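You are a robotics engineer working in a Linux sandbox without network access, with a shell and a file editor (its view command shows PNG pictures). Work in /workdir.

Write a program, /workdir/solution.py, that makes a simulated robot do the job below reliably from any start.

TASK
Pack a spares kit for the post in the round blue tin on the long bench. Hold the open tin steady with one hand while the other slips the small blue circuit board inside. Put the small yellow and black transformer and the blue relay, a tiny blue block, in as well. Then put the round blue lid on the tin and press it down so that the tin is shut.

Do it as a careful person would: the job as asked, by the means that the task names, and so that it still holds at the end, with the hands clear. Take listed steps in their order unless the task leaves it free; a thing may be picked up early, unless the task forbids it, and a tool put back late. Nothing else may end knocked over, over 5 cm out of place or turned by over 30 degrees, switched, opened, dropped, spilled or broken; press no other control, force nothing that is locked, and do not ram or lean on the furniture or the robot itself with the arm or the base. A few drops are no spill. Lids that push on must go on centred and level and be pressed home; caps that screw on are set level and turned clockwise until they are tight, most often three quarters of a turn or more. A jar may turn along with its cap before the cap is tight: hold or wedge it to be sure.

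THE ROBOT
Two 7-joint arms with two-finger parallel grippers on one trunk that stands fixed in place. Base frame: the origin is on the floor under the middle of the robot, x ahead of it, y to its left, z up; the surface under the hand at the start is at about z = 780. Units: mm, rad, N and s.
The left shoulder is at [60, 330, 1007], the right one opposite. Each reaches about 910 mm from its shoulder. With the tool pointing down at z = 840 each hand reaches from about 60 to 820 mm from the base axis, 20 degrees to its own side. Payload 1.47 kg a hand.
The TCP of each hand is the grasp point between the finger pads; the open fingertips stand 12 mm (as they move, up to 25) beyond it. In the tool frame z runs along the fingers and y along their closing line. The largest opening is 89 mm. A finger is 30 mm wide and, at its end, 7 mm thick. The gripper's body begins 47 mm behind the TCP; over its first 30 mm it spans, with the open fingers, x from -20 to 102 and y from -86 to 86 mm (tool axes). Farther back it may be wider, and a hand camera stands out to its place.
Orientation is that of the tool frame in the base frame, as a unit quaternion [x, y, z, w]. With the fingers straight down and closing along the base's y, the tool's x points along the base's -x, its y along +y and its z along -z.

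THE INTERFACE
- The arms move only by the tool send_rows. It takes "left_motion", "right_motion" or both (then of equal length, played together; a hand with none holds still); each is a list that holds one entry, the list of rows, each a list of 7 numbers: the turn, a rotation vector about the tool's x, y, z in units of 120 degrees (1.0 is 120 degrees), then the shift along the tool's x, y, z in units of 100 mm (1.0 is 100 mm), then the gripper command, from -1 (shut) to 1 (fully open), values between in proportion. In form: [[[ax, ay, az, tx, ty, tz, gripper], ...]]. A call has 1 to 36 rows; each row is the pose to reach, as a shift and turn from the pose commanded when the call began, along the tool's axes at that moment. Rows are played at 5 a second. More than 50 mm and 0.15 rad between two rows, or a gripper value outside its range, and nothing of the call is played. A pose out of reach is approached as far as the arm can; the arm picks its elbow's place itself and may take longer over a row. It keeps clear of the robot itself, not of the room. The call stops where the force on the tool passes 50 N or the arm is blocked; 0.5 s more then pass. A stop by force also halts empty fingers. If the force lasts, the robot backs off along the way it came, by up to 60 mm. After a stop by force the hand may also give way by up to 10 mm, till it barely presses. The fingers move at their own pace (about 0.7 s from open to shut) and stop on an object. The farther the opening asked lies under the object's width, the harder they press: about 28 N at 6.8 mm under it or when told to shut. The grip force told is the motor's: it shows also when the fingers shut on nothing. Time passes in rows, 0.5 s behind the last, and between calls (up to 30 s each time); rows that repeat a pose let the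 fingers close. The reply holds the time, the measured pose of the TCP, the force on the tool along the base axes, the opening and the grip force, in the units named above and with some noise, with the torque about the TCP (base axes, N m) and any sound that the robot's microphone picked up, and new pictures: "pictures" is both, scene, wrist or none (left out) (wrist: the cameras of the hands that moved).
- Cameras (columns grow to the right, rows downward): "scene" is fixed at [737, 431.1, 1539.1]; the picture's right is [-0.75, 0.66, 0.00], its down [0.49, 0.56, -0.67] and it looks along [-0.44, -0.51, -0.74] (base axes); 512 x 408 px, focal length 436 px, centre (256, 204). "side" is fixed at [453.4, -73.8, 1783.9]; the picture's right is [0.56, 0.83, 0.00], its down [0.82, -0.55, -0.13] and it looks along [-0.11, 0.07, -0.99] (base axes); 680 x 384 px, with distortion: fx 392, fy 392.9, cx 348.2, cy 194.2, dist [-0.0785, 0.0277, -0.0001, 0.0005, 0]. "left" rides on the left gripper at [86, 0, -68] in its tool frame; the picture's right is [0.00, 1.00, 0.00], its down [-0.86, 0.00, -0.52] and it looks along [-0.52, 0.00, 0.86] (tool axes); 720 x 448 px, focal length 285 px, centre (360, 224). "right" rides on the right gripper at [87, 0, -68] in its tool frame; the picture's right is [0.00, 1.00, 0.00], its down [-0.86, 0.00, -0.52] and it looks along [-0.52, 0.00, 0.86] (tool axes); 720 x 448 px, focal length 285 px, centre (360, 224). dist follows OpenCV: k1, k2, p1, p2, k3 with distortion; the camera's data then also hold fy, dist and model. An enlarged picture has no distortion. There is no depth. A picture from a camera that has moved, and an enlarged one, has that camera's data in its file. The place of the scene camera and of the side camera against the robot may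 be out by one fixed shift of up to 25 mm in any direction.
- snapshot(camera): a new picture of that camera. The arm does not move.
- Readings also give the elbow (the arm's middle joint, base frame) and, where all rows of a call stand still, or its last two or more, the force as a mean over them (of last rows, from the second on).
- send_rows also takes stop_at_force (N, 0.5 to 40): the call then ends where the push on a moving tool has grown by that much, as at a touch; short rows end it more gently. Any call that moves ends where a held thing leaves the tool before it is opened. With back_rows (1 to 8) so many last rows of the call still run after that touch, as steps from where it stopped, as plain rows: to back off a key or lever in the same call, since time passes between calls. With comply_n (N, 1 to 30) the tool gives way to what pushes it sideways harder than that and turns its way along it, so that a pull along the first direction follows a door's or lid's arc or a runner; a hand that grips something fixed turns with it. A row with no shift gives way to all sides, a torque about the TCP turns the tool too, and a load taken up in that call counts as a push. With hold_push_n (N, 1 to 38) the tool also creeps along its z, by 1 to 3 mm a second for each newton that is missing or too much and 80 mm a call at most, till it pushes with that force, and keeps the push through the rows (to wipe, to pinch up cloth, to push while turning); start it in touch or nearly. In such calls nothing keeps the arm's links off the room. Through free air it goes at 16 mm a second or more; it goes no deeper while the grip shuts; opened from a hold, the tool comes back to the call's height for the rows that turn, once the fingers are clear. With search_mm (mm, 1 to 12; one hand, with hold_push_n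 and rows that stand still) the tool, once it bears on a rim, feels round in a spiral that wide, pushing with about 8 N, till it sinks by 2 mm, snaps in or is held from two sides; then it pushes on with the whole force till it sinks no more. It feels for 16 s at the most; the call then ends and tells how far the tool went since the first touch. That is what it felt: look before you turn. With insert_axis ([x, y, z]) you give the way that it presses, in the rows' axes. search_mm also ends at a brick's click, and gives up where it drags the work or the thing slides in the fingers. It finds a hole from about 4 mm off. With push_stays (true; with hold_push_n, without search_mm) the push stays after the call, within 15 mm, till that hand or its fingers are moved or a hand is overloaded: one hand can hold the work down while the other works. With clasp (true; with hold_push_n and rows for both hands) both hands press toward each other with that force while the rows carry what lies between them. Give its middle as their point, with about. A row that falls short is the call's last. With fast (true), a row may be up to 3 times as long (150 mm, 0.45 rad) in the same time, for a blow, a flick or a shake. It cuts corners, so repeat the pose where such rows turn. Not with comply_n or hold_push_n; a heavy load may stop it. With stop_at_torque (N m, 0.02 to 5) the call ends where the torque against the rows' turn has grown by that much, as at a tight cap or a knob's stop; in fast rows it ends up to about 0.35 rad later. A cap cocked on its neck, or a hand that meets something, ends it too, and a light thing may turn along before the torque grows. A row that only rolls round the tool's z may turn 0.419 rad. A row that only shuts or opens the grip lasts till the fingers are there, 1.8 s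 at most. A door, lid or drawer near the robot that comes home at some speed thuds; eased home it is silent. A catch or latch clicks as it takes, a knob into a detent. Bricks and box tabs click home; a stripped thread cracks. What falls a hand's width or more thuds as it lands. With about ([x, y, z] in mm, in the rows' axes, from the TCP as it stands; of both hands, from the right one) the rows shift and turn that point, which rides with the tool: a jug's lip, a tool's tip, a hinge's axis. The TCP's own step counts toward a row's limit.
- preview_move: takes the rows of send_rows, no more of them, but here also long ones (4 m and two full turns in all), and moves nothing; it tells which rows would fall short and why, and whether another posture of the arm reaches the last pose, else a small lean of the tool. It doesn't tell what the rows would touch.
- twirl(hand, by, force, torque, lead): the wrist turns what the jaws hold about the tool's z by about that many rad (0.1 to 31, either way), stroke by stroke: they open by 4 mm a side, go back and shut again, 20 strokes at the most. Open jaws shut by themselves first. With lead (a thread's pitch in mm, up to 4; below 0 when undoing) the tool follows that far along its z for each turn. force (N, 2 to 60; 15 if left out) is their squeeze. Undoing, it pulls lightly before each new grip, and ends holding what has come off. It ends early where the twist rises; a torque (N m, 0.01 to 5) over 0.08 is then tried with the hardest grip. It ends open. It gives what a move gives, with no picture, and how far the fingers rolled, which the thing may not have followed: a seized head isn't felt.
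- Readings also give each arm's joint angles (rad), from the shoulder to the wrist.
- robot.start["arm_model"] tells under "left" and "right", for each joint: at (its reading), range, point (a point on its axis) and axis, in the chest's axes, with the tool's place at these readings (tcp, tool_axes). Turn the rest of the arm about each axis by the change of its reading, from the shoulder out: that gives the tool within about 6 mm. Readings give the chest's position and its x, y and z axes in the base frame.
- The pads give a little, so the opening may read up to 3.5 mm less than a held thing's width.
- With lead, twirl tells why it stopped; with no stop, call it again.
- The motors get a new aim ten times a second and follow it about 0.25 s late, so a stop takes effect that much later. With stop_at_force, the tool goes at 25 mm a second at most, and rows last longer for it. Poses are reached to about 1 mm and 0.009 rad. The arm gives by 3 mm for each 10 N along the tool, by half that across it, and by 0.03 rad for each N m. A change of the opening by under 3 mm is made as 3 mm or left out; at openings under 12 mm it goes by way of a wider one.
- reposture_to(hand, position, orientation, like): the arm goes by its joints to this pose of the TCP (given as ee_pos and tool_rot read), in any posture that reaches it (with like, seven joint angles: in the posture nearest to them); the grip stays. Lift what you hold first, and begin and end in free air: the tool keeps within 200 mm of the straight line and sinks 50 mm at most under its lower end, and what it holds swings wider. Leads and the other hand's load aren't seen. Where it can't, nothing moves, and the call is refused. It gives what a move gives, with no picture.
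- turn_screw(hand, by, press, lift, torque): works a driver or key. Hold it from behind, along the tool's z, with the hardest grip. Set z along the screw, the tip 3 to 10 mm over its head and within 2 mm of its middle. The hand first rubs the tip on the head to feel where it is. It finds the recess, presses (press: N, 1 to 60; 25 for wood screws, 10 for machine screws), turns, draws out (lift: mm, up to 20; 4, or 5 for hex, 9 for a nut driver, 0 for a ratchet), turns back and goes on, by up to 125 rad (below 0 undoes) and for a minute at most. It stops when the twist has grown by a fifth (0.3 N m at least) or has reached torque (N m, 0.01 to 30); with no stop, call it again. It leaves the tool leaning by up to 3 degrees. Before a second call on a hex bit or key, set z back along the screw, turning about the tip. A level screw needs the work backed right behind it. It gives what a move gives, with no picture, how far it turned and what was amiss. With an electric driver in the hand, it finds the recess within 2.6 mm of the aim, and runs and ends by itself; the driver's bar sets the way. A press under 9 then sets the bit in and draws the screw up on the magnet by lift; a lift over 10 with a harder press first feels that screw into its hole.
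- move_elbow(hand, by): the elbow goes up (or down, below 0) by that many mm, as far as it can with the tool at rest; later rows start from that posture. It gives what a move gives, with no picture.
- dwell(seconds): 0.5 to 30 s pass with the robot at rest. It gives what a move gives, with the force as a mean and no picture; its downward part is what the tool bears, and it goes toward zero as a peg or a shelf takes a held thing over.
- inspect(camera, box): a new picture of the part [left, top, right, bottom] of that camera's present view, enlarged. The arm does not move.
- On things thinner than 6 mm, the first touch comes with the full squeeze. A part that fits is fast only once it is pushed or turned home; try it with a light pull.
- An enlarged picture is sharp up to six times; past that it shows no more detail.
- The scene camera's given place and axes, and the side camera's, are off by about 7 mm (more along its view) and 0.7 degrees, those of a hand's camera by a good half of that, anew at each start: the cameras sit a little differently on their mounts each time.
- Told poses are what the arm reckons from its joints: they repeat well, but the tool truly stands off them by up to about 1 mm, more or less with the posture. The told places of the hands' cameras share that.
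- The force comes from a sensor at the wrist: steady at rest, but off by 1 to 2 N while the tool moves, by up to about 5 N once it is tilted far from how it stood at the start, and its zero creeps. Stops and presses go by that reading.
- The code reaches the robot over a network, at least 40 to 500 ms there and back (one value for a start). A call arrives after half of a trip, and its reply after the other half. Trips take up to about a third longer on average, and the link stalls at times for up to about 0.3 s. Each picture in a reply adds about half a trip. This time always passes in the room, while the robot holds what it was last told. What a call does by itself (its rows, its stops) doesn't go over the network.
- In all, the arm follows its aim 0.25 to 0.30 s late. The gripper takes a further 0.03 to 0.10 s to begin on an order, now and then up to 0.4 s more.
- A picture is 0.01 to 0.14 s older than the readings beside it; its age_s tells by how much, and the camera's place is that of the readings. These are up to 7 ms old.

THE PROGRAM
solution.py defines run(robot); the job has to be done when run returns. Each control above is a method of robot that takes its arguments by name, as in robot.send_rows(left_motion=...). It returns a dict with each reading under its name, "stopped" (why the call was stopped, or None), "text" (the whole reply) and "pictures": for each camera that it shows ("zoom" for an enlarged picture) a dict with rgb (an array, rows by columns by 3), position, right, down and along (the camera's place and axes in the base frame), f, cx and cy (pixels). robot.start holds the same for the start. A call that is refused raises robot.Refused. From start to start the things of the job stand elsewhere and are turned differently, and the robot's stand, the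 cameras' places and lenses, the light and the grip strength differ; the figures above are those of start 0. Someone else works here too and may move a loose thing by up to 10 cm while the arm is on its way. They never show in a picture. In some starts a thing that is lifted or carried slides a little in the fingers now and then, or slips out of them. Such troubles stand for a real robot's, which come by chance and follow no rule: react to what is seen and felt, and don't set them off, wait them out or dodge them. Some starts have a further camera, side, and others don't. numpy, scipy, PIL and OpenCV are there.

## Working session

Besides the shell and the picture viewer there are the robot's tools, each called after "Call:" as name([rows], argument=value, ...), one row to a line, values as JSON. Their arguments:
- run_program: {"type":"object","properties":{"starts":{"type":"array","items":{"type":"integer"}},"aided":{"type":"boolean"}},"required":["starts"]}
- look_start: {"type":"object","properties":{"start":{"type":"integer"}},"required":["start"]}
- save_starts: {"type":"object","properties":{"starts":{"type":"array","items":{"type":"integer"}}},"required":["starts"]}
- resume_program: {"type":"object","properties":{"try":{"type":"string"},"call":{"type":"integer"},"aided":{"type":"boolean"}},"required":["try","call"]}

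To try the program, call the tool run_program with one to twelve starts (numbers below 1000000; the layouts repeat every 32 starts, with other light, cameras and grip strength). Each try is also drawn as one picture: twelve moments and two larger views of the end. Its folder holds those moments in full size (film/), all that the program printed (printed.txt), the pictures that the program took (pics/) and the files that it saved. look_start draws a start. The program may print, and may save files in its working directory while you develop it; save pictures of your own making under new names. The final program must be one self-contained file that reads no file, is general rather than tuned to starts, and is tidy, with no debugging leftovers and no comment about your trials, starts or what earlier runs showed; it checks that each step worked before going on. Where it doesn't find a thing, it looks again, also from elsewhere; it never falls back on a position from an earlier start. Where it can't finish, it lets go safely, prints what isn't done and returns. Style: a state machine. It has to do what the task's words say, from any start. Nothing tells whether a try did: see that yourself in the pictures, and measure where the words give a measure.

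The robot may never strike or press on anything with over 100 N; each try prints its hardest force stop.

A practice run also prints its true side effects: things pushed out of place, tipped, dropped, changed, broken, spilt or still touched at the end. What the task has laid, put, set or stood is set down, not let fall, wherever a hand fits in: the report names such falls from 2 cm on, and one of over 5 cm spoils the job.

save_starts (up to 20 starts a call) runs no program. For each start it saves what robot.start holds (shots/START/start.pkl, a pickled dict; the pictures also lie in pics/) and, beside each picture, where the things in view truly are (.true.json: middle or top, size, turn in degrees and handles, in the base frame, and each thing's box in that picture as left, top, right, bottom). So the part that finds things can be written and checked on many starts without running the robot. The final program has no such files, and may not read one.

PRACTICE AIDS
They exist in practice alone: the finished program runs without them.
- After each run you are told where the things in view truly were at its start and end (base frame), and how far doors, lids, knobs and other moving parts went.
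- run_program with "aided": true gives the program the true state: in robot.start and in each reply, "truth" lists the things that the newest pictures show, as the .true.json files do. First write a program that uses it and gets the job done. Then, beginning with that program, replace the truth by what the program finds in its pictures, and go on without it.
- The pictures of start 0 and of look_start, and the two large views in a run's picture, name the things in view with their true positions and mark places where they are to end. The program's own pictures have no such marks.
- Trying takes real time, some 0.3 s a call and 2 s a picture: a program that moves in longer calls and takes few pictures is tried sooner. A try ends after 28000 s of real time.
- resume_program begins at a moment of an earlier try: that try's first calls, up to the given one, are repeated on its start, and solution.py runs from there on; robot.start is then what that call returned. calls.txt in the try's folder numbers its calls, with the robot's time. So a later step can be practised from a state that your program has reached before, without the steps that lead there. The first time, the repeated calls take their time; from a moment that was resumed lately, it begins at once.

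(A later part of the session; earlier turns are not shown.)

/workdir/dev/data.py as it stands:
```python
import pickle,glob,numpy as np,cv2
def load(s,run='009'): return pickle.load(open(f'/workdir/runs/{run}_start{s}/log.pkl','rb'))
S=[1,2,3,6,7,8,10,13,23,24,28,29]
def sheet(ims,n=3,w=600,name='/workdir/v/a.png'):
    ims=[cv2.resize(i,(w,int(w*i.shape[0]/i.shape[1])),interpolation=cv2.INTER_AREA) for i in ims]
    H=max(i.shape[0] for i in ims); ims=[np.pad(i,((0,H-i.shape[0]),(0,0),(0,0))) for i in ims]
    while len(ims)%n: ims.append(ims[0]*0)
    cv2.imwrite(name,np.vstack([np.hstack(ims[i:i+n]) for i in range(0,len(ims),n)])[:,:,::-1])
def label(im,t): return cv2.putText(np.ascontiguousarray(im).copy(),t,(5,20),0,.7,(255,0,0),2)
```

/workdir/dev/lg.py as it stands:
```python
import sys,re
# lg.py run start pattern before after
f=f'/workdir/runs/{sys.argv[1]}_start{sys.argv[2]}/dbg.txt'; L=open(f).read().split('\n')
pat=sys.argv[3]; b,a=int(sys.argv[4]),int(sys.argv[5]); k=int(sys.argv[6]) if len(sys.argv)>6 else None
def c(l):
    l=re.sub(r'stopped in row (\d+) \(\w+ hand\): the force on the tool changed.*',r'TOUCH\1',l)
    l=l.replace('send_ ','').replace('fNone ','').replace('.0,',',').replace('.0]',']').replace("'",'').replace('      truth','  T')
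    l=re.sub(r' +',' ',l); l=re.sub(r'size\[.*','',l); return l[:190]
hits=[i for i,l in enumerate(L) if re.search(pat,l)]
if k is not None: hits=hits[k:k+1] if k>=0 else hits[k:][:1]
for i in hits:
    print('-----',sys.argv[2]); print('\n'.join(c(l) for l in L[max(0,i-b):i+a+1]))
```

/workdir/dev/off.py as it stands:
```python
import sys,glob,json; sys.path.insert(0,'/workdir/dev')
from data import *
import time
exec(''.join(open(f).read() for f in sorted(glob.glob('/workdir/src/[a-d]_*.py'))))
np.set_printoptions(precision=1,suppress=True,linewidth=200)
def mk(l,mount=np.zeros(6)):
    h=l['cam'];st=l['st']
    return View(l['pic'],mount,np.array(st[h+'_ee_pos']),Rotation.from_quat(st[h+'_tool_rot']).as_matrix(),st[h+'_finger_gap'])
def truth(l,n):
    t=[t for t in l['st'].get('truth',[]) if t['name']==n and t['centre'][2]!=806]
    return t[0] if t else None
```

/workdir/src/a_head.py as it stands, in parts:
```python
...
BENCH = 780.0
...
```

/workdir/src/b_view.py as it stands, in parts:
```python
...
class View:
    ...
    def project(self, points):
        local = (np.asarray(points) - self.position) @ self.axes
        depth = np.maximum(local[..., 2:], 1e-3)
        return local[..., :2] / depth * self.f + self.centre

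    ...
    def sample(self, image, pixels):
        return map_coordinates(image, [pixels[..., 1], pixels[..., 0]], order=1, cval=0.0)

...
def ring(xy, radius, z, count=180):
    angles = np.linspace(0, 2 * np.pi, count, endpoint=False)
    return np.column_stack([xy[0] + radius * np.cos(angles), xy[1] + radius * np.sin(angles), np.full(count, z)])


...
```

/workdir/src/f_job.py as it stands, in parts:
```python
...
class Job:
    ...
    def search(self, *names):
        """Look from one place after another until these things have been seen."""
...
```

View /workdir/v/a.png

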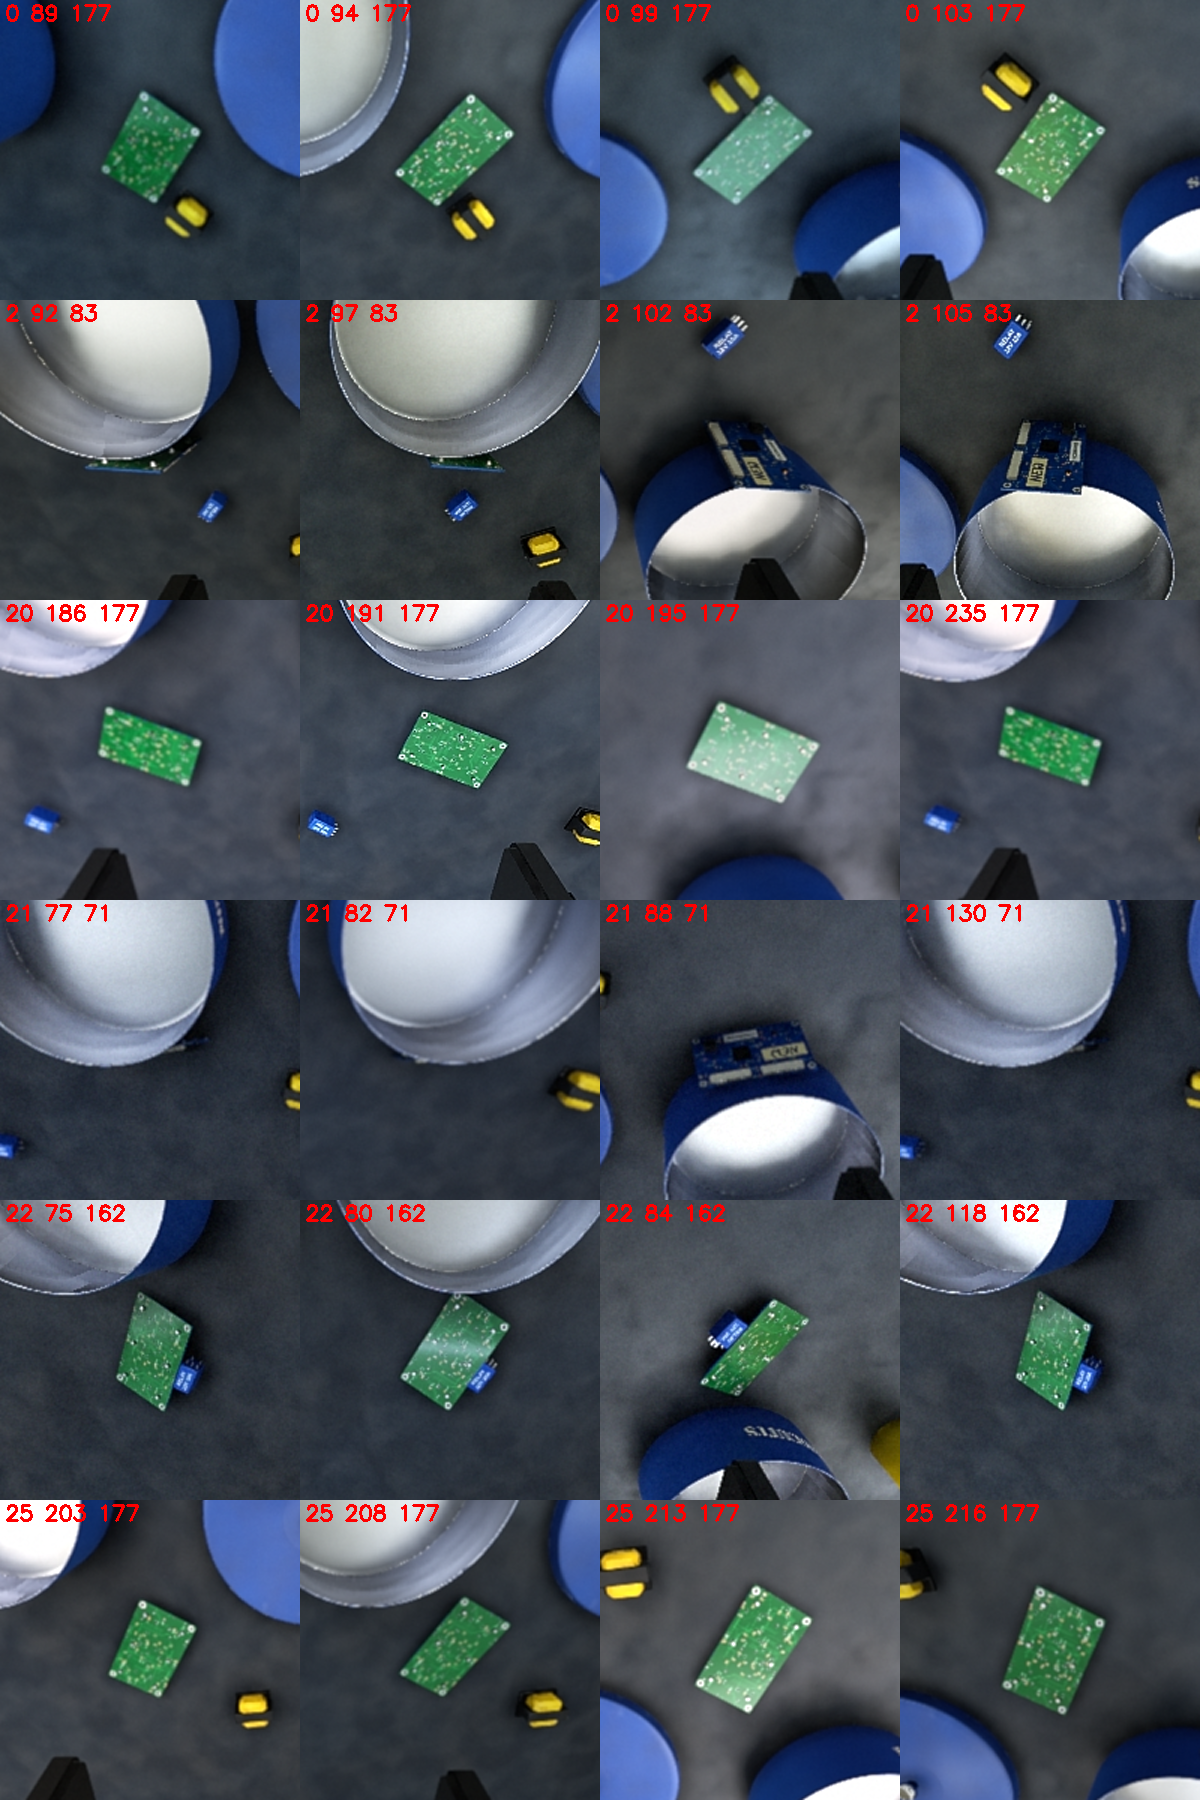

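```bash
cd /workdir && for s in 0 2 20 21 22 25; do echo "start $s"; grep -o "('biscuit', \[[^]]*\], [-0-9.]*" runs/022_start$s/dbg.txt | sed "s/('biscuit', \[//; s/, 822.0\]//; s/\.0//g" | uniq | tr '\n' '|' | cut -c1-420; echo; done; python dev/lg.py 022 0 'not where' 75 0 1 | grep -E "find_part board|==|snap|plan_" | cut -c1-120
```

```text
start 0
357, -101, 85|371, -190, 85|370, -190, 85|369, -190, 85|370, -190, 85|370, -190, 823], 85|370, -190, 85|370, -189, 85|371, -189, 823], 85|371, -189, 85|371, -189, 823], 85|371, -189, 85|371, -188, 85|371, -188, 823], 85|371, -188, 823], 86|371, -188, 823], 85|371, -188, 85|372, -187, 86|372, -187, 823], 86|372, -187, 86|372, -186, 86|372, -186, 823], 86|373, -186, 86|373, -186, 823], 86|373, -186, 86|373, -186, 823],

start 2
413, -146, 5|399, -87, 823], 5|394, -67, 5|395, -67, 5|395, -66, 5|395, -66, 823], 5|395, -66, 5|395, -65, 5|395, -64, 823], 5|395, -65, 823], 5|395, -64, 5|395, -64, 823], 5|395, -64, 5|395, -64, 823], 5|395, -64, 5|395, -64, 6|396, -64, 6|397, -63, 7|398, -63, 7|399, -63, 8|399, -62, 8|399, -62, 823], 8|399, -62, 8|402, -62, 9|406, -61, 11|411, -61, 14|411, -61, 15|420, -60, 20|420, -59, 20|421, -59, 823], 20|421, 

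start 20
361, -48, -66|358, -49, -65|353, -51, -62|353, -50, -62|344, -52, 823], -57|345, -52, 823], -57|346, -52, 823], -57|346, -52, -58|350, -49, -56|350, -49, 823], -56|350, -49, -56|350, -49, 823], -56|350, -49, -56|350, -47, -55|350, -47, 823], -55|351, -47, 823], -55|351, -47, -55|351, -44, -55|351, -44, 823], -55|351, -44, -55|351, -43, -55|352, -41, -55|352, -39, -55|352, -39, 823], -55|352, -39, -55|352, -38, -55|35

start 21
386, -5, -153|383, -2, 823], -155|384, -2, 823], -155|383, -2, -155|383, 0, -155|383, 1, 823], -155|384, 1, 823], -155|383, 1, 823], -155|383, 1, -155|384, 3, 823], -154|384, 3, -154|384, 5, -154|384, 5, 823], -154|383, 5, 823], -154|384, 5, -154|384, 5, 823], -154|384, 5, -154|384, 7, 823], -154|384, 7, -154|384, 10, 823], -154|384, 10, -154|384, 13, -154|384, 13, 823], -154|384, 13, -154|385, 15, 823], -153|385, 15

start 22
302, -96, 69|302, -97, 69|302, -96, 69|302, -96, 823], 69|302, -96, 69|302, -95, 69|302, -94, 69|303, -94, 69|303, -92, 69|303, -91, 69|303, -90, 69|304, -89, 69|303, -89, 69|304, -88, 69|304, -86, 70|305, -86, 70|305, -85, 70|305, -86, 70|305, -84, 70|305, -83, 70|306, -83, 70|306, -81, 70|306, -79, 70|307, -79, 70|307, -78, 70|307, -77, 70|307, -77, 71|308, -76, 71|308, -75, 71|308, -74, 71|308, -73, 71|308, -71, 7

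start 25
356, -68, 56|356, -70, 56|357, -70, 55|354, -69, 53|354, -70, 53|354, -69, 53|355, -71, 52|359, -73, 50|351, -72, 823], 45|351, -71, 45|352, -70, 45|352, -70, 46|352, -70, 823], 46|352, -70, 46|353, -69, 46|353, -68, 46|353, -68, 823], 46|353, -68, 45|353, -67, 46|354, -67, 46|354, -67, 823], 46|354, -67, 46|354, -66, 46|354, -66, 823], 46|354, -65, 46|355, -65, 823], 46|354, -65, 46|355, -63, 46|355, -63, 823], 46|3

 find_part board [ 542.1 -280.3] yaw266 m0.24 s1.00 
145 283.8 snaps r n0 p[ 419.9 -149.4 1120. ] a[-179.7 0.3 -0. ] F[ 0. 0.5 -0.1] g88.8 
150 294.9 snaps l n0 p[ 580. 99.2 1079.7] a[-0.1 -0.1 -0.1] F[0.2 0. 0. ] g88.8 
 find_part board [ 211.6 -500.3] yaw133 m0.09 s0.65 
154 302.6 snaps r n0 p[ 579.3 -99.7 1079.2] a[ 0. -0.2 0. ] F[ 0. -0.1 -0.1] g88.8 
 find_part board [ 175.4 -609.7] yaw95 m0.45 s1.00 
== plan_part board
 plan_hold right [ 341.8 -279.6 868. ] [-17.3 0. 0. ] op30.0 w5.0 sc34.0 room0.0 awkFalse
 plan_hold left [398.5 -97.3 868. ] [162.7 0. 0. ] op30.0 w5.0 sc34.0 room0.0 awkFalse
 plan_grasp right [ 175.4 -609.7 800.8] [274.5 0. 0. ] op80.0 w60.0 sc15.8 room99.0 awkFalse
== hold_tin board
157 311.1 snaps l n0 p[ 370.1 -188.4 969.3] a[-58.9 -0.1 0.2] F[0.1 0.5 0.3] g88.8 
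 plan_hold left [399.4 -99.6 868. ] [162.5 0. 0. ] op30.0 w5.0 sc34.0 room0.0 awkFalse
163 323.8 snaps l n0 p[399.7 -99. 868.2] a[162.5 0.2 0.1] F[-0.3 0.4 0.4] g2.7 
== pick_part board
165 327.0 snaps r n0 p[ 176.1 -610.2 919.8] a[-85.5 -0.1 -0.1] F[0. 0.1 0.2] g88.8 
167 330.5 snaps r n0 p[ 106.3 -615.2 919.3] a[-175.5 -0.1 -0.2] F[0. 0.2 0.1] g88.8 
170 337.1 snaps r n0 p[ 245.6 -605.1 919.8] a[ 4.6 -0.1 -0.1] F[0. 0. 0.2] g88.8 
```

```bash
cd /workdir && python dev/lg.py 022 20 'fell short' 22 10 0 | grep -v '^ T' | cut -c1-170; python dev/lg.py 022 0 'not between' 12 0 | cut -c1-170;  python dev/lg.py 022 25 "out of this hand" 12 0 | cut -c1-170
```

```text
----- 20
 plan_grasp right [ 154.2 -448.3 800.8] [272. 0. 0.] op80.0 w60.0 sc15.7 room99.0 awkFalse
== hold_tin board
1025 2231.8 l n8 p[348.4 -17.5 969.5] a[-50.3 -0.3 0. ] F[-0.3 1. -0.2] g88.4 
1026 2231.8 snaps l n0 p[348.4 -17.5 969.5] a[-50.3 -0.3 0. ] F[-0.3 1. -0.2] g88.4 
 find_tin [354.3 -19.9] s0.94
 find_tin [354.3 -19.9] s0.94
 plan_hold left [357.2 75.5 868. ] [178.3 0. 0. ] op30.0 w5.0 sc34.0 room0.0 awkFalse
1027 2236.5 l n18 p[357.3 75.2 920.2] a[177.9 0.2 0.1] F[-0.4 1.3 -0.2] g29.6 
1028 2239.4 l n11 f4.0 p[357.2 75.5 867.9] a[178.1 0.1 0.1] F[-0.4 1.2 -0.1] g29.6 
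1029 2241.0 l n3 p[357.1 75.5 868. ] a[178.1 0.1 0.1] F[-0.6 1.1 0.4] g2.8 
1030 2242.2 dwell r n0 p[ 260. -479.9 1100.4] a[ 0. -0.1 0. ] F[-1. 0.2 -0.8] g88.4 
1031 2242.2 snaps l n0 p[357.1 75.5 868. ] a[178.1 0.1 0.1] F[-0.7 1.2 0.4] g2.8 
 find_held_tin [351.4 -19.8]
== pick_part board
1032 2245.5 r n12 p[ 154.2 -449.1 919.7] a[-88.1 -0. 0. ] F[-1.1 0.2 -0.3] g88.4 
1033 2245.5 snaps r n0 p[ 154.2 -449.1 919.7] a[-88.1 -0. 0. ] F[-1.1 0.2 -0.3] g88.4 
 find_part pot [ 377.1 -268.2] yaw31 m0.28 s0.21 
 find_part relay [ 40.6 -507. ] yaw92 m0.35 s1.00 
1034 2248.1 r n13 p[ 124.6 -449.6 920.1] a[-126. 0.2 -0.2] F[-1.1 0.3 -0.4] g88.4 
!! SETBACK the right arm fell short
== recover board
1035 2249.0 r n4 p[ 124.7 -449.6 920.1] a[-125.9 0.2 -0.2] F[-1. 0.2 -0.3] g88.4 
!! SETBACK the right arm fell short
== finish board
1036 2249.9 r n4 p[ 124.7 -449.7 920.1] a[-125.9 0.2 -0.2] F[-1.4 0.3 -0.7] g88.4 
!! SETBACK the right arm fell short
== finish board
1037 2250.7 r n4 p[ 124.7 -449.7 920.1] a[-125.9 0.2 -0.2] F[-1. 0.5 0.1] g88.4 
!! SETBACK the right arm fell short
== finish board
----- 0
 33 52.3 snaps r n0 p[ 357.1 -100.3 969.7] a[37.7 0.1 -0.3] F[-0.2 -0.1 -0.1] g88.8 
 T [(timing , [650, 22, 786], 148, 0), (biscuit, [357, -101, 822], 85, 0), (transfo, [542, 3, 795], -137, 0), (relay, [531, -249, 790], -113, 0), (lid, [400, 150, 797], 1
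 find_tin [ 357.9 -100.3] s0.99
 find_tin [ 357.9 -100.3] s0.99
 find_part pot [ 402.3 -344.2] yaw28 m0.75 s0.98 
 find_part board [ 105.6 -443. ] yaw61 m0.26 s1.00 
 find_part relay [ 533.2 -246.1] yaw66 m0.94 s1.00 
 plan_hold right [ 343.2 -194.7 868. ] [-8.8 0. 0. ] op30.0 w5.0 sc34.0 room0.0 awkFalse
 34 54.8 r n7 p[ 343.8 -195. 919.8] a[-8.9 -0.1 0.2] F[0.2 0.2 0. ] g30.5 
 35 57.7 r n11 f4.0 p[ 343. -194.8 867.9] a[-8.7 -0.1 0.1] F[0. 0.2 0. ] g30.5 
 36 59.3 r n3 p[ 343. -194.8 867.8] a[-8.7 -0.1 0.1] F[0. 0.1 0.1] g0.0 
 37 60.4 dwell l n0 p[ 270.6 331. 1100.1] a[ 0. 0.1 -0.1] F[ 0.2 -0.1 0.3] g88.8 
!! SETBACK the tins wall is not between the fingers
----- 25
 46 96.6 l n3 f4.0 p[599.6 -23.2 803.6] a[-122.4 0.1 -0.1] F[ 0. -0.1 -0.1] g79.9 
 47 99.4 l n13 f3.0 p[600.3 -23.4 796.4] a[-122.4 0.1 0.1] F[0.1 0. 0.5] g79.9 TOUCH10
 48 100.9 l n3 p[600. -23.5 800.8] a[-122.4 0.1 -0.1] F[-0.1 0.1 0.2] g79.9 
 49 100.9 snaps l n0 p[600. -23.5 800.8] a[-122.4 0.1 -0.1] F[-0.1 0.1 0.2] g79.9 
 T [(timing , [670, -72, 786], 55, 0), (biscuit, [357, -70, 822], 55, 0), (transfo, [603, 143, 795], 96, 0), (relay, [564, -201, 790], 128, 0), (lid, [400, 200, 797], 180
 find_part board [669.4 -71.7] yaw54 m0.43 s0.65 
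 50 103.7 l n6 p[599.4 -24.4 919.8] a[-122.9 -0.3 0. ] F[ 0. -0.2 -0.6] g79.9 
 51 105.3 l n1 p[599.7 -24.2 919.9] a[-122.9 -0.3 0. ] F[ 0.1 0. -0.1] g88.8 
 52 105.3 snaps l n0 p[599.7 -24.2 919.9] a[-122.9 -0.3 0. ] F[ 0.1 0. -0.1] g88.8 
 T [(timing , [670, -72, 786], 55, 0), (biscuit, [357, -70, 822], 55, 0), (transfo, [603, 143, 795], 96, 0), (relay, [564, -201, 790], 128, 0), (lid, [400, 200, 797], 180
 find_part board [670.5 -70. ] yaw54 m0.67 s1.00 
 find_part transformer [601.3 143.7] yaw94 m0.48 s0.53 
!! SETBACK it is out of this hands reach
```

```bash
cd /workdir && python - <<'E'
import re,glob,collections
C=collections.Counter()
for f in sorted(glob.glob('runs/02[02]_start*/dbg.txt')+glob.glob('runs/01[67]_start*/dbg.txt')):
    T={}
    for l in open(f):
        if 'truth' in l:
            for n,x,y in re.findall(r"\('(\w+) ?', \[([-\d.]+), ([-\d.]+)",l): T[n]=(float(x),float(y))
        m=re.search(r'find_part (\w+) \[ *([-\d.]+) +([-\d.]+) *\] yaw\d+ m([\d.]+) s([\d.]+)',l)
        if m and m[1]!='pot':
            t=T.get({'board':'timing','transformer':'transfo','relay':'relay'}[m[1]]); x,y,q=map(float,m.group(2,3,4))
            if t and ((x-t[0])**2+(y-t[1])**2)**.5>30 and q>{'board':.36,'transformer':.48,'relay':.5}[m[1]]:
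                C[(f[5:16],m[1],round(x/30)*30,round(y/30)*30,round(q*20)/20,m[5][:3])]+=1
for k,v in sorted(C.items()): print(k,v)
E
cat > dev/t13.py <<'E'
from off import *
for s in (0,20,22,25):
  k=0
  for l in load(s,'022'):
    t=truth(l,'timing board')
    if not t or t['tilt']<150: continue
    v=mk(l,l['mount']); c=np.array(t['centre']); px=v.project(c)
    if not(60<px[0]<660 and 60<px[1]<330): continue
    sm=cv2.GaussianBlur(v.rgb,(0,0),1.0); r,g,b=np.moveaxis(sm,-1,0)
    G=(g-np.maximum(r,b))/(g+np.maximum(r,b)+40); G2=(2*g-r-b)/(2*g+r+b+80)
    i=v.project(ring(c,15,c[2],30)); o=v.project(ring(c,75,BENCH,30))
    print(s,l['n'],[f"{np.percentile(v.sample(X,i),25):.3f}/{np.median(v.sample(X,o)):.3f}" for X in(G,G2)]); k+=1
    if k==5: break
E
cd dev; python t13.py
```

```text
('016_start5/', 'board', 120, -420, 0.5, '1.0') 1
('016_start6/', 'board', 120, -480, 0.4, '0.5') 1
('017_start11', 'board', 150, -480, 0.5, '0.6') 1
('017_start11', 'transformer', 420, -360, 0.5, '0.9') 2
('017_start12', 'board', 120, -450, 0.55, '1.0') 1
('017_start14', 'board', 120, -420, 0.45, '0.6') 1
('017_start8/', 'board', 210, -450, 0.4, '0.7') 1
('017_start8/', 'board', 210, -450, 0.45, '0.7') 1
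('017_start8/', 'relay', 630, 60, 0.5, '1.0') 1
('017_start8/', 'relay', 660, 60, 0.5, '0.9') 1
('020_start10', 'board', 150, -450, 0.45, '0.8') 1
('020_start11', 'board', 150, -480, 0.4, '0.6') 1
('020_start11', 'board', 150, -480, 0.45, '0.6') 1
('022_start0/', 'board', 180, -600, 0.45, '1.0') 10
('022_start0/', 'board', 240, -600, 0.45, '1.0') 9
('022_start2/', 'board', 240, -600, 0.45, '1.0') 19
('022_start20', 'board', 150, -660, 0.4, '0.6') 1
('022_start20', 'board', 150, -660, 0.4, '0.7') 2
('022_start20', 'board', 150, -660, 0.4, '0.8') 1
('022_start20', 'board', 150, -660, 0.45, '0.6') 10
('022_start20', 'board', 150, -660, 0.45, '0.7') 1
('022_start20', 'board', 150, -630, 0.45, '0.6') 2
('022_start20', 'board', 150, -480, 0.45, '1.0') 17
('022_start20', 'board', 150, -450, 0.45, '1.0') 1
('022_start21', 'board', 180, -630, 0.45, '0.6') 20
('022_start21', 'board', 180, -480, 0.45, '1.0') 20
('022_start21', 'transformer', 510, -450, 0.5, '0.9') 1
('022_start21', 'transformer', 510, -450, 0.55, '0.9') 16
('022_start22', 'board', 120, -660, 0.4, '0.6') 10
('022_start22', 'board', 150, -660, 0.35, '0.5') 1
('022_start22', 'board', 150, -510, 0.45, '1.0') 20
('022_start25', 'board', 150, -420, 0.5, '0.9') 2
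('022_start25', 'board', 180, -600, 0.45, '1.0') 18
('022_start25', 'board', 180, -510, 0.4, '1.0') 1
('022_start25', 'board', 180, -450, 0.4, '1.0') 1
0 79 ['0.211/-0.067', '0.285/0.008']
0 89 ['0.211/-0.066', '0.282/0.008']
0 94 ['0.140/-0.041', '0.176/0.004']
0 99 ['0.045/-0.056', '0.102/0.007']
0 103 ['0.149/-0.026', '0.165/0.004']
20 177 ['0.224/-0.067', '0.263/-0.018']
20 186 ['0.227/-0.068', '0.273/-0.018']
20 191 ['0.164/-0.068', '0.229/-0.009']
20 195 ['0.040/-0.052', '0.061/-0.019']
20 226 ['0.221/-0.068', '0.270/-0.018']
22 65 ['0.141/-0.059', '0.185/-0.008']
22 75 ['0.140/-0.055', '0.184/-0.008']
22 80 ['0.042/-0.060', '0.097/-0.008']
22 84 ['0.192/-0.037', '0.209/-0.005']
22 86 ['0.153/-0.040', '0.210/-0.001']
25 192 ['0.205/-0.032', '0.228/-0.004']
25 203 ['0.206/-0.030', '0.233/-0.004']
25 208 ['0.189/-0.042', '0.217/-0.001']
25 213 ['0.140/-0.020', '0.153/-0.005']
25 216 ['0.165/-0.028', '0.188/0.000']
```

```bash
cd /workdir && ls && cat mk.sh && wc -l src/*.py && cat src/a_head.py src/b_view.py
```

```text
__pycache__
dev
ex.sh
mk.sh
mont.py
pics
runs
shots
solution.py
src
start0
tab.py
v
#!/bin/bash
cd /workdir
if [ "$1" = final ]; then cat src/*.py > solution.py; else cat src/*.py dev/hook.py ${1:+dev/$1} > solution.py; fi
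python -m py_compile solution.py && wc -l solution.py; python -m pyflakes solution.py 2>/dev/null
  102 src/a_head.py
  290 src/b_view.py
  131 src/c_parts.py
  197 src/d_plan.py
  156 src/e_arm.py
  542 src/f_job.py
 1418 total
"""Pack a spares kit into the round blue tin and shut it.

A state machine drives the job: survey the bench, calibrate both hand cameras on
the tin's rim, then for each part look, pick and set down (the board with the
other hand holding the tin's wall), check the contents, hook the lid on and
press it home.  Units are mm, rad and N, in the robot's base frame.
"""
import re
from dataclasses import dataclass, replace
from functools import cache
from itertools import product

import cv2
import numpy as np
from scipy.ndimage import gaussian_filter1d, map_coordinates
from scipy.optimize import least_squares
from scipy.signal import fftconvolve
from scipy.spatial.transform import Rotation

# ---------------------------------------------------------------- dimensions

BENCH = 780.0
TIN_RADIUS, TIN_INNER, RIM, TIN_FLOOR = 98.0, 93.0, BENCH + 85.0, BENCH + 4.0
RIM_LINE = 97.5                 # radius of the bright line on top of the wall
WALL_RADIUS = (TIN_RADIUS + TIN_INNER) / 2
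LID_RADIUS, LID_EDGE, LID_TOP, KNOB_TOP = 101.0, 13.0, 19.0, 34.0
KNOB_WIDTH = 22.0
LID_SEAT = RIM - 14.5           # height of the skirt's lower edge on the shut tin
PART_SIZE = {"board": (100.0, 60.0, 12.0), "transformer": (42.0, 34.0, 30.0),
             "relay": (28.0, 16.0, 20.0), "pot": (76.0, 76.0, 100.0)}

SHOULDER = {"left": np.array([60.0, 330.0, 1007.0]), "right": np.array([60.0, -330.0, 1007.0])}
SIDE = {"left": 1.0, "right": -1.0}
OTHER = {"left": "right", "right": "left"}
OPEN, RELEASE = 89.0, 9.0        # the widest opening, and how much the fingers open to let go
UP = np.array([0.0, 0.0, 1.0])


# ------------------------------------------------------------------ geometry

def wrap(angle):
    return (angle + np.pi) % (2 * np.pi) - np.pi


def heading(angle):
    return np.array([np.cos(angle), np.sin(angle)])


def at(xy, z):
    return np.array([xy[0], xy[1], z], float)


def turn(rotvec):
    return Rotation.from_rotvec(rotvec).as_matrix()


def tilt_onto(axis):
    """The least turn that takes the vertical onto this axis."""
    return Rotation.align_vectors([axis], [UP])[0].as_matrix()


def slope(axis):
    return float(np.arccos(np.clip(axis[2], -1.0, 1.0)))


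def tool_axes(yaw, pitch=0.0, roll=0.0):
    """Tool frame that points down with its camera side toward `yaw`; pitch lifts the camera."""
    return Rotation.from_euler("ZYX", [yaw, -pitch, roll]).as_matrix() @ np.diag([1.0, -1.0, -1.0])


def tool_angles(axes):
    yaw, pitch, roll = Rotation.from_matrix(axes @ np.diag([1.0, -1.0, -1.0])).as_euler("ZYX")
    return np.array([yaw, -pitch, roll])


def azimuth(side, point):
    """Direction from a shoulder to a point; the wrist's roll is centred on it."""
    return float(np.arctan2(point[1] - SHOULDER[side][1], point[0] - SHOULDER[side][0]))


def tip_length(gap):
    """How far the fingertips stand beyond the TCP at this opening."""
    return float(np.sqrt(55.0 ** 2 - (gap / 2 - 9.0) ** 2) - 30.0)


def hand_boxes(gap):
    """The hand as boxes (x, y, z ranges) in the tool frame: fingers and links, then the rest."""
    half, tip = gap / 2, tip_length(gap)
    fingers = [((-15, 15), (half, half + 7), (tip - 8, tip)),
               ((-16, 16), (half, half + 13), (tip - 45, tip - 8)),
               ((-13, 13), (half, half + 32), (tip - 90, tip - 45)),
               ((-5, 5), (half, 58 + gap / 3), (tip - 95, tip - 60))]
    fingers += [(x, (-y[1], -y[0]), z) for x, y, z in fingers]
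    body = [((-21, 21), (-46, 46), (-62, -46)), ((-27, 27), (-52, 52), (-90, -62)),
            ((-38, 38), (-54, 54), (-200, -90)), ((-57, -30), (-16, 16), (-126, -78)),
            ((76, 108), (-18, 18), (-102, -63)), ((38, 80), (-8, 8), (-130, -88))]
    return fingers, body


def box_corners(box):
    return np.array([[x, y, z] for x in box[0] for y in box[1] for z in box[2]], float)


# -------------------------------------------------------------------- vision

class View:
    """One picture of a hand camera, with that camera's mount correction applied."""

    def __init__(self, picture, mount, tool_position, tool_rotation, gap):
        self.rgb = np.asarray(picture["rgb"], np.float32)
        self.f, self.centre = float(picture["f"]), np.array([picture["cx"], picture["cy"]]) - 0.5
        if picture.get("dist") is not None:
            lens = np.array([[self.f, 0, self.centre[0]], [0, picture.get("fy", self.f), self.centre[1]], [0, 0, 1]])
            plain = np.array([[self.f, 0, self.centre[0]], [0, self.f, self.centre[1]], [0, 0, 1]])
            self.rgb = cv2.undistort(self.rgb, lens, np.asarray(picture["dist"], float), None, plain)
        self.told_position = np.asarray(picture["position"], float)
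        self.told_axes = np.column_stack([picture["right"], picture["down"], picture["along"]])
        self.tool_position, self.tool_rotation = tool_position, tool_rotation
        self.correct(mount)
        self.clear = self._clear_of_fingers(gap, 7.0 if not np.any(mount) else 2.5)
        self.blue, self.vivid_blue, self.yellow, self.light = self._colours()

    def correct(self, mount):
        self.position = self.told_position + self.told_axes @ mount[:3]
        self.axes = self.told_axes @ turn(mount[3:])

    def project(self, points):
        local = (np.asarray(points) - self.position) @ self.axes
        depth = np.maximum(local[..., 2:], 1e-3)
        return local[..., :2] / depth * self.f + self.centre

    def rays(self, pixels):
        flat = (np.asarray(pixels, float) - self.centre) / self.f
        return np.concatenate([flat, np.ones(flat.shape[:-1] + (1,))], -1) @ self.axes.T

    def on_plane(self, pixels, z):
        """Where the rays through these pixels meet a level plane, as x and y."""
        rays = self.rays(pixels)
        return self.position[:2] + rays[..., :2] * (z - self.position[2]) / np.minimum(rays[..., 2:], -1e-3)

    def sample(self, image, pixels):
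        return map_coordinates(image, [pixels[..., 1], pixels[..., 0]], order=1, cval=0.0)

    def sees(self, points):
        return self.sample(self.clear, self.project(points)) > 0.99

    def plan(self, images, z, corner, shape, step):
        """The images as seen from straight above on a level plane; rows run along x."""
        x, y = np.meshgrid(corner[0] + step * np.arange(shape[0]), corner[1] + step * np.arange(shape[1]),
                           indexing="ij")
        pixels = np.clip(self.project(np.stack([x, y, np.full_like(x, z)], -1)), -10, 2000).astype(np.float32)
        return [cv2.remap(image, pixels[..., 0], pixels[..., 1], cv2.INTER_LINEAR) for image in images]

    def _clear_of_fingers(self, gap, margin):
        clear = np.ones(self.rgb.shape[:2], np.float32)
        for box in hand_boxes(gap)[0] + [((-27, 27), (-52, 52), (-60, -46))]:
            corners = box_corners([(low - margin, high + margin) for low, high in box])
            pixels = np.clip(self.project(corners @ self.tool_rotation.T + self.tool_position), -3000, 3000)
            cv2.fillConvexPoly(clear, cv2.convexHull(pixels.astype(np.int32)), 0.0)
        clear[[0, 1, -2, -1], :] = 0.0
        clear[:, [0, 1, -2, -1]] = 0.0
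        return clear

    def _colours(self):
        """Blueness (also with shadows played down), yellowness and brightness, against the bench's grey."""
        smooth = cv2.GaussianBlur(self.rgb, (0, 0), 0.7)
        pixels = smooth[::4, ::4][self.clear[::4, ::4] > 0]
        greys = pixels[(np.ptp(pixels, axis=1) < 0.42 * pixels.max(1)) & (pixels.max(1) > 25) & (pixels.max(1) < 240)]
        cast = np.median(greys / greys.mean(1, keepdims=True), 0) if len(greys) > 200 else np.ones(3)
        red, green, blue = np.moveaxis(smooth / np.clip(cast, 0.85, 1.15).astype(np.float32), -1, 0)
        return ((blue - red) / (blue + red + 25), (blue - red) / (blue + red + 250),
                (np.minimum(red, green) - blue) / (green + blue + 40), self.rgb.mean(-1))


@dataclass
class Rim:
    xy: np.ndarray
    support: float              # the share of the whole outline that was seen and fits
    pixels: np.ndarray


SEARCH_CORNER, SEARCH_SHAPE, SEARCH_STEP = (30.0, -660.0), (300, 440), 3.0


def disc(radius, step):
    span = np.arange(-int(radius / step) - 2, int(radius / step) + 3) * step
    return np.meshgrid(span, span, indexing="ij")


def round_kernel(radius):
    return cv2.getStructuringElement(cv2.MORPH_ELLIPSE, (2 * radius + 1,) * 2)


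def best_cell(score):
    cell = np.unravel_index(np.argmax(score), score.shape)
    return np.array(SEARCH_CORNER) + SEARCH_STEP * np.array(cell), float(score[cell])


def outline_peaks(view, outline, reach, response):
    """For each point of a closed outline in the picture, the strongest response across it."""
    tangent = np.roll(outline, -1, 0) - np.roll(outline, 1, 0)
    tangent /= np.linalg.norm(tangent, axis=1, keepdims=True) + 1e-9
    normal = tangent[:, ::-1] * [1, -1]
    normal *= np.sign(np.median(np.sum(normal * (outline - np.median(outline, 0)), 1)))
    offsets = np.arange(-reach - 4, reach + 4.01, 0.25)
    lines = outline[:, None] + offsets[None, :, None] * normal[:, None]
    strength = response([lines + shift * tangent[:, None] for shift in (-1.5, -0.5, 0.5, 1.5)])[:, 16:-16]
    peak = np.argmax(strength, 1)
    index = np.arange(len(outline))
    found = lines[index, peak + 16]
    usable = (peak > 0) & (peak < strength.shape[1] - 1) & (view.sample(view.clear, found) > 0.99)
    return found, strength[index, peak] * usable


def ring(xy, radius, z, count=180):
    angles = np.linspace(0, 2 * np.pi, count, endpoint=False)
    return np.column_stack([xy[0] + radius * np.cos(angles), xy[1] + radius * np.sin(angles), np.full(count, z)])


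def consensus_circle(points, radius, slack, tolerance):
    """The circle of about this radius that most of the points lie on."""
    trios = points[np.random.default_rng(0).integers(len(points), size=(300, 3))]
    matrix = np.concatenate([2 * trios, np.ones((len(trios), 3, 1))], -1)
    keep = np.abs(np.linalg.det(matrix)) > 1000
    solved = np.linalg.solve(matrix[keep], np.sum(trios[keep] ** 2, -1)[..., None])[..., 0]
    radii = np.sqrt(np.maximum(solved[:, 2] + np.sum(solved[:, :2] ** 2, 1), 0))
    misses = np.abs(np.linalg.norm(points - solved[:, None, :2], axis=-1) - radii[:, None])
    votes = np.sum(misses < tolerance, 1) * (np.abs(radii - radius) < slack)
    if not len(votes) or votes.max() < 20:
        return None
    best = np.argmax(votes)
    return np.array([*solved[best, :2], radii[best]])


def trace_rim(view, guess):
    """Fit the thin bright line on top of the tin's wall, starting from a rough centre."""
    def ridge(lines):
        level = gaussian_filter1d(np.mean([view.sample(view.light, line) for line in lines], 0), 1.5, axis=1)
        inner, outer = np.roll(level, 10, 1), np.roll(level, -10, 1)
        return np.where(level > np.maximum(inner, outer), level - (inner + outer) / 2, 0.0)

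    scale = (view.position[2] - RIM) / view.f
    circle = np.array([*guess, RIM_LINE])
    for reach in (round(9 / scale), 2.5):
        pixels, strength = outline_peaks(view, view.project(ring(circle, circle[2], RIM)), reach, ridge)
        pixels = pixels[strength > 10]
        if len(pixels) < 30:
            return None
        points = view.on_plane(pixels, RIM)
        circle = consensus_circle(points, RIM_LINE, 9.0, 1.2 * scale)
        if circle is None:
            return None
        fit = least_squares(lambda c: np.linalg.norm(points - c[:2], axis=1) - c[2], circle,
                            loss="cauchy", f_scale=0.5 * scale)
        circle, good = fit.x, np.abs(fit.fun) < 1.2 * scale
    return Rim(circle[:2], good.sum() / 180, pixels[good])


def find_tin(view):
    """The open tin: a ring of the rim's size at the rim's height whose inside is not blue."""
    smooth = cv2.GaussianBlur(view.light, (0, 0), 0.8)
    ridges = np.clip((smooth - cv2.medianBlur(smooth, 5)) / 6, 0, 1) * view.clear
    light, ridges, blue, clear = view.plan([smooth, cv2.dilate(ridges, np.ones((2, 2))), view.blue, view.clear],
                                           RIM, SEARCH_CORNER, SEARCH_SHAPE, SEARCH_STEP)
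    gradient = cv2.Sobel(light, cv2.CV_32F, 0, 1) + 1j * cv2.Sobel(light, cv2.CV_32F, 1, 0)
    edges = gradient ** 2 / (np.abs(gradient) ** 2 + 40 ** 2) * cv2.erode(clear, np.ones((3, 3)))
    x, y = disc(RIM_LINE + 6, SEARCH_STEP)
    band = np.exp(-0.5 * ((np.hypot(x, y) - RIM_LINE) / 2.5) ** 2)
    band /= band.sum()
    inside = np.hypot(x, y) < RIM_LINE - 8
    score = (fftconvolve(edges, band * np.exp(-2j * np.arctan2(y, x)), "same").real + fftconvolve(ridges, band, "same")
             - fftconvolve((blue > 0.25) * 1.0, inside / inside.sum(), "same"))
    rim = trace_rim(view, best_cell(score)[0])
    return rim if rim and rim.support > 0.3 else None


def find_held_tin(view, guess):
    """The tin's middle as the hand that pinches its wall sees it: the pinch may swing the tin round itself."""
    pinch = view.tool_position[:2]
    inward, facing = (np.arctan2(*way[::-1]) for way in (guess - pinch, view.position[:2] - guess))
    middles = pinch + WALL_RADIUS * heading(inward + np.radians(np.arange(-12, 12.1, 0.25))).T
    spokes = heading(facing + np.radians(np.linspace(-15, 25, 40))).T

    def blue(radius):
        points = middles[:, None] + radius * spokes
        return view.sample(view.blue, view.project(np.dstack([points, np.full(points.shape[:2], RIM)]))).mean(1)

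    step = blue(RIM_LINE + 1.0) - blue(RIM_LINE - 1.0)
    return middles[np.argmax(step)] if step.max() > 0.05 else None


def blue_edge(view):
    def response(lines):
        level = np.mean([view.sample(view.blue, line) for line in lines], 0)
        return -gaussian_filter1d(level, 3.0, axis=1, order=1) * 4
    return response


def lid_miss(view, pixels, centre, axis):
    """How far outside the lid's skirt the rays through these pixels pass."""
    rays, start = view.rays(pixels), view.position - centre
    rise, height = rays @ axis, start @ axis
    across, offset = rays - rise[:, None] * axis, start - height * axis
    nearest = -(across @ offset) / np.maximum(np.sum(across ** 2, 1), 1e-9)
    nearest = np.clip(nearest, (LID_EDGE - height) / rise, -height / rise)
    return np.linalg.norm(offset + nearest[:, None] * across, axis=1) - LID_RADIUS


def lid_outline(view, centre, axis):
    """The lid's silhouette in the picture: the skirt's lower edge near by, its shoulder elsewhere."""
    spokes = ring((0, 0), 1.0, 0.0) @ tilt_onto(axis).T
    facing = spokes @ (view.position - centre) > LID_RADIUS
    return view.project(centre + LID_RADIUS * spokes + np.where(facing, 0.0, LID_EDGE)[:, None] * axis)


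def fit_lid_pose(views, edges, centre, axis, softness, free=True):
    """Fit the lid to edge pixels of each view; unless it is `free`, it keeps its height and tilt.

    Returns the middle of the skirt's lower edge, the lid's axis and the miss of each pixel.
    """
    def unpack(p):
        return (centre + p[:3], turn(at(p[3:], 0) / LID_RADIUS) @ axis) if free else (centre + at(p, 0), axis)

    def misses(p):
        return np.concatenate([lid_miss(view, pixels, *unpack(p)) for view, pixels in zip(views, edges)] + [0.02 * p])

    fit = least_squares(misses, np.zeros(5 if free else 2), loss="cauchy", f_scale=softness)
    return *unpack(fit.x), np.abs(fit.fun[:-len(fit.x)])


def trace_lid(views, centre, axis=UP, free=True):
    """Draw the lid's outline onto the blue edges near it.  Returns its pose and the share of the outline that fits."""
    scale = (views[0].position[2] - centre[2] - LID_EDGE) / views[0].f
    for reach, softness in ((round(14 / scale), 3.0), (round(5 / scale), 1.0), (3.0, 0.6)):
        peaks = [outline_peaks(view, lid_outline(view, centre, axis), reach, blue_edge(view)) for view in views]
        edges = [pixels[strength > 0.02] for pixels, strength in peaks]
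        if min(map(len, edges)) < 30:
            return centre, axis, 0.0
        centre, axis, misses = fit_lid_pose(views, edges, centre, axis, softness * max(scale, 0.6), free)
    return centre, axis, np.sum(misses < 2.0 * max(scale, 0.6)) / (180 * len(views))


def blue_disc(view, z):
    """The middle of the best blue disc of the lid's size at this height with little blue round it, and its score."""
    blue, clear = view.plan([np.clip((view.blue - 0.06) / 0.1, 0, 1), view.clear], z,
                            SEARCH_CORNER, SEARCH_SHAPE, SEARCH_STEP)
    x, y = disc(LID_RADIUS + 25, SEARCH_STEP)
    inside, around = np.hypot(x, y) < LID_RADIUS, np.abs(np.hypot(x, y) - LID_RADIUS - 14) < 10
    return best_cell(fftconvolve((2 * blue - 1) * clear, inside / inside.sum(), "same")
                     - fftconvolve(blue * clear, around / around.sum(), "same"))


def find_lid(view):
    """The middle of the lid where it lies flat on the bench."""
    xy, fill = blue_disc(view, BENCH + LID_EDGE / 2)
    if fill < 0.4:
        return None
    centre, _, support = trace_lid([view], at(xy, BENCH), free=False)
    return centre[:2] if support > 0.35 else None


def find_tilted_lid(views):
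    """The lid's pose and support however it lies, perhaps on the tin or leaning against it."""
    near, _ = max((blue_disc(view, RIM - 25) for view in views), key=lambda found: found[1])
    edges = []
    for view in views:
        mask = cv2.morphologyEx(((view.blue > 0.12) * view.clear).astype(np.uint8), cv2.MORPH_OPEN, round_kernel(3))
        patches = cv2.findContours(mask, cv2.RETR_EXTERNAL, cv2.CHAIN_APPROX_NONE)[0]
        pixels = np.concatenate([np.zeros((0, 2))] + [patch[::5, 0] for patch in patches if len(patch) > 200])
        edges.append(pixels[view.sample(cv2.erode(view.clear, round_kernel(3)), pixels) > 0.99])
    guesses = [(at(near, height), UP) for height in (BENCH, RIM)]
    guesses += [(at(near, BENCH + 55), turn(at(heading(way), 0) / 2) @ UP) for way in np.arange(6) * np.pi / 3]
    fits = [trace_lid(views, *fit_lid_pose(views, edges, *guess, 6.0)[:2]) for guess in guesses]
    return max(fits, key=lambda fit: fit[2])


def solve_mount(views, rims):
    """The camera's shift and turn on its mount that make all these views of the rim agree."""
    spread = np.array([6.0, 6.0, 6.0, 0.01, 0.01, 0.01])

    def misses(p):
        out = [0.3 * p[:6]]
        for view, rim in zip(views, rims):
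            view.correct(p[:6] * spread)
            radial = np.linalg.norm(view.on_plane(rim.pixels, RIM) - p[6:], axis=1) - RIM_LINE
            out.append(radial * 0.15)
        return np.concatenate(out)

    fit = least_squares(misses, [0] * 6 + list(np.mean([rim.xy for rim in rims], 0)))
    mount = fit.x[:6] * spread
    return mount, fit.x[6:], float(np.sqrt(np.mean(misses(fit.x)[6:] ** 2)) / 0.15)
```

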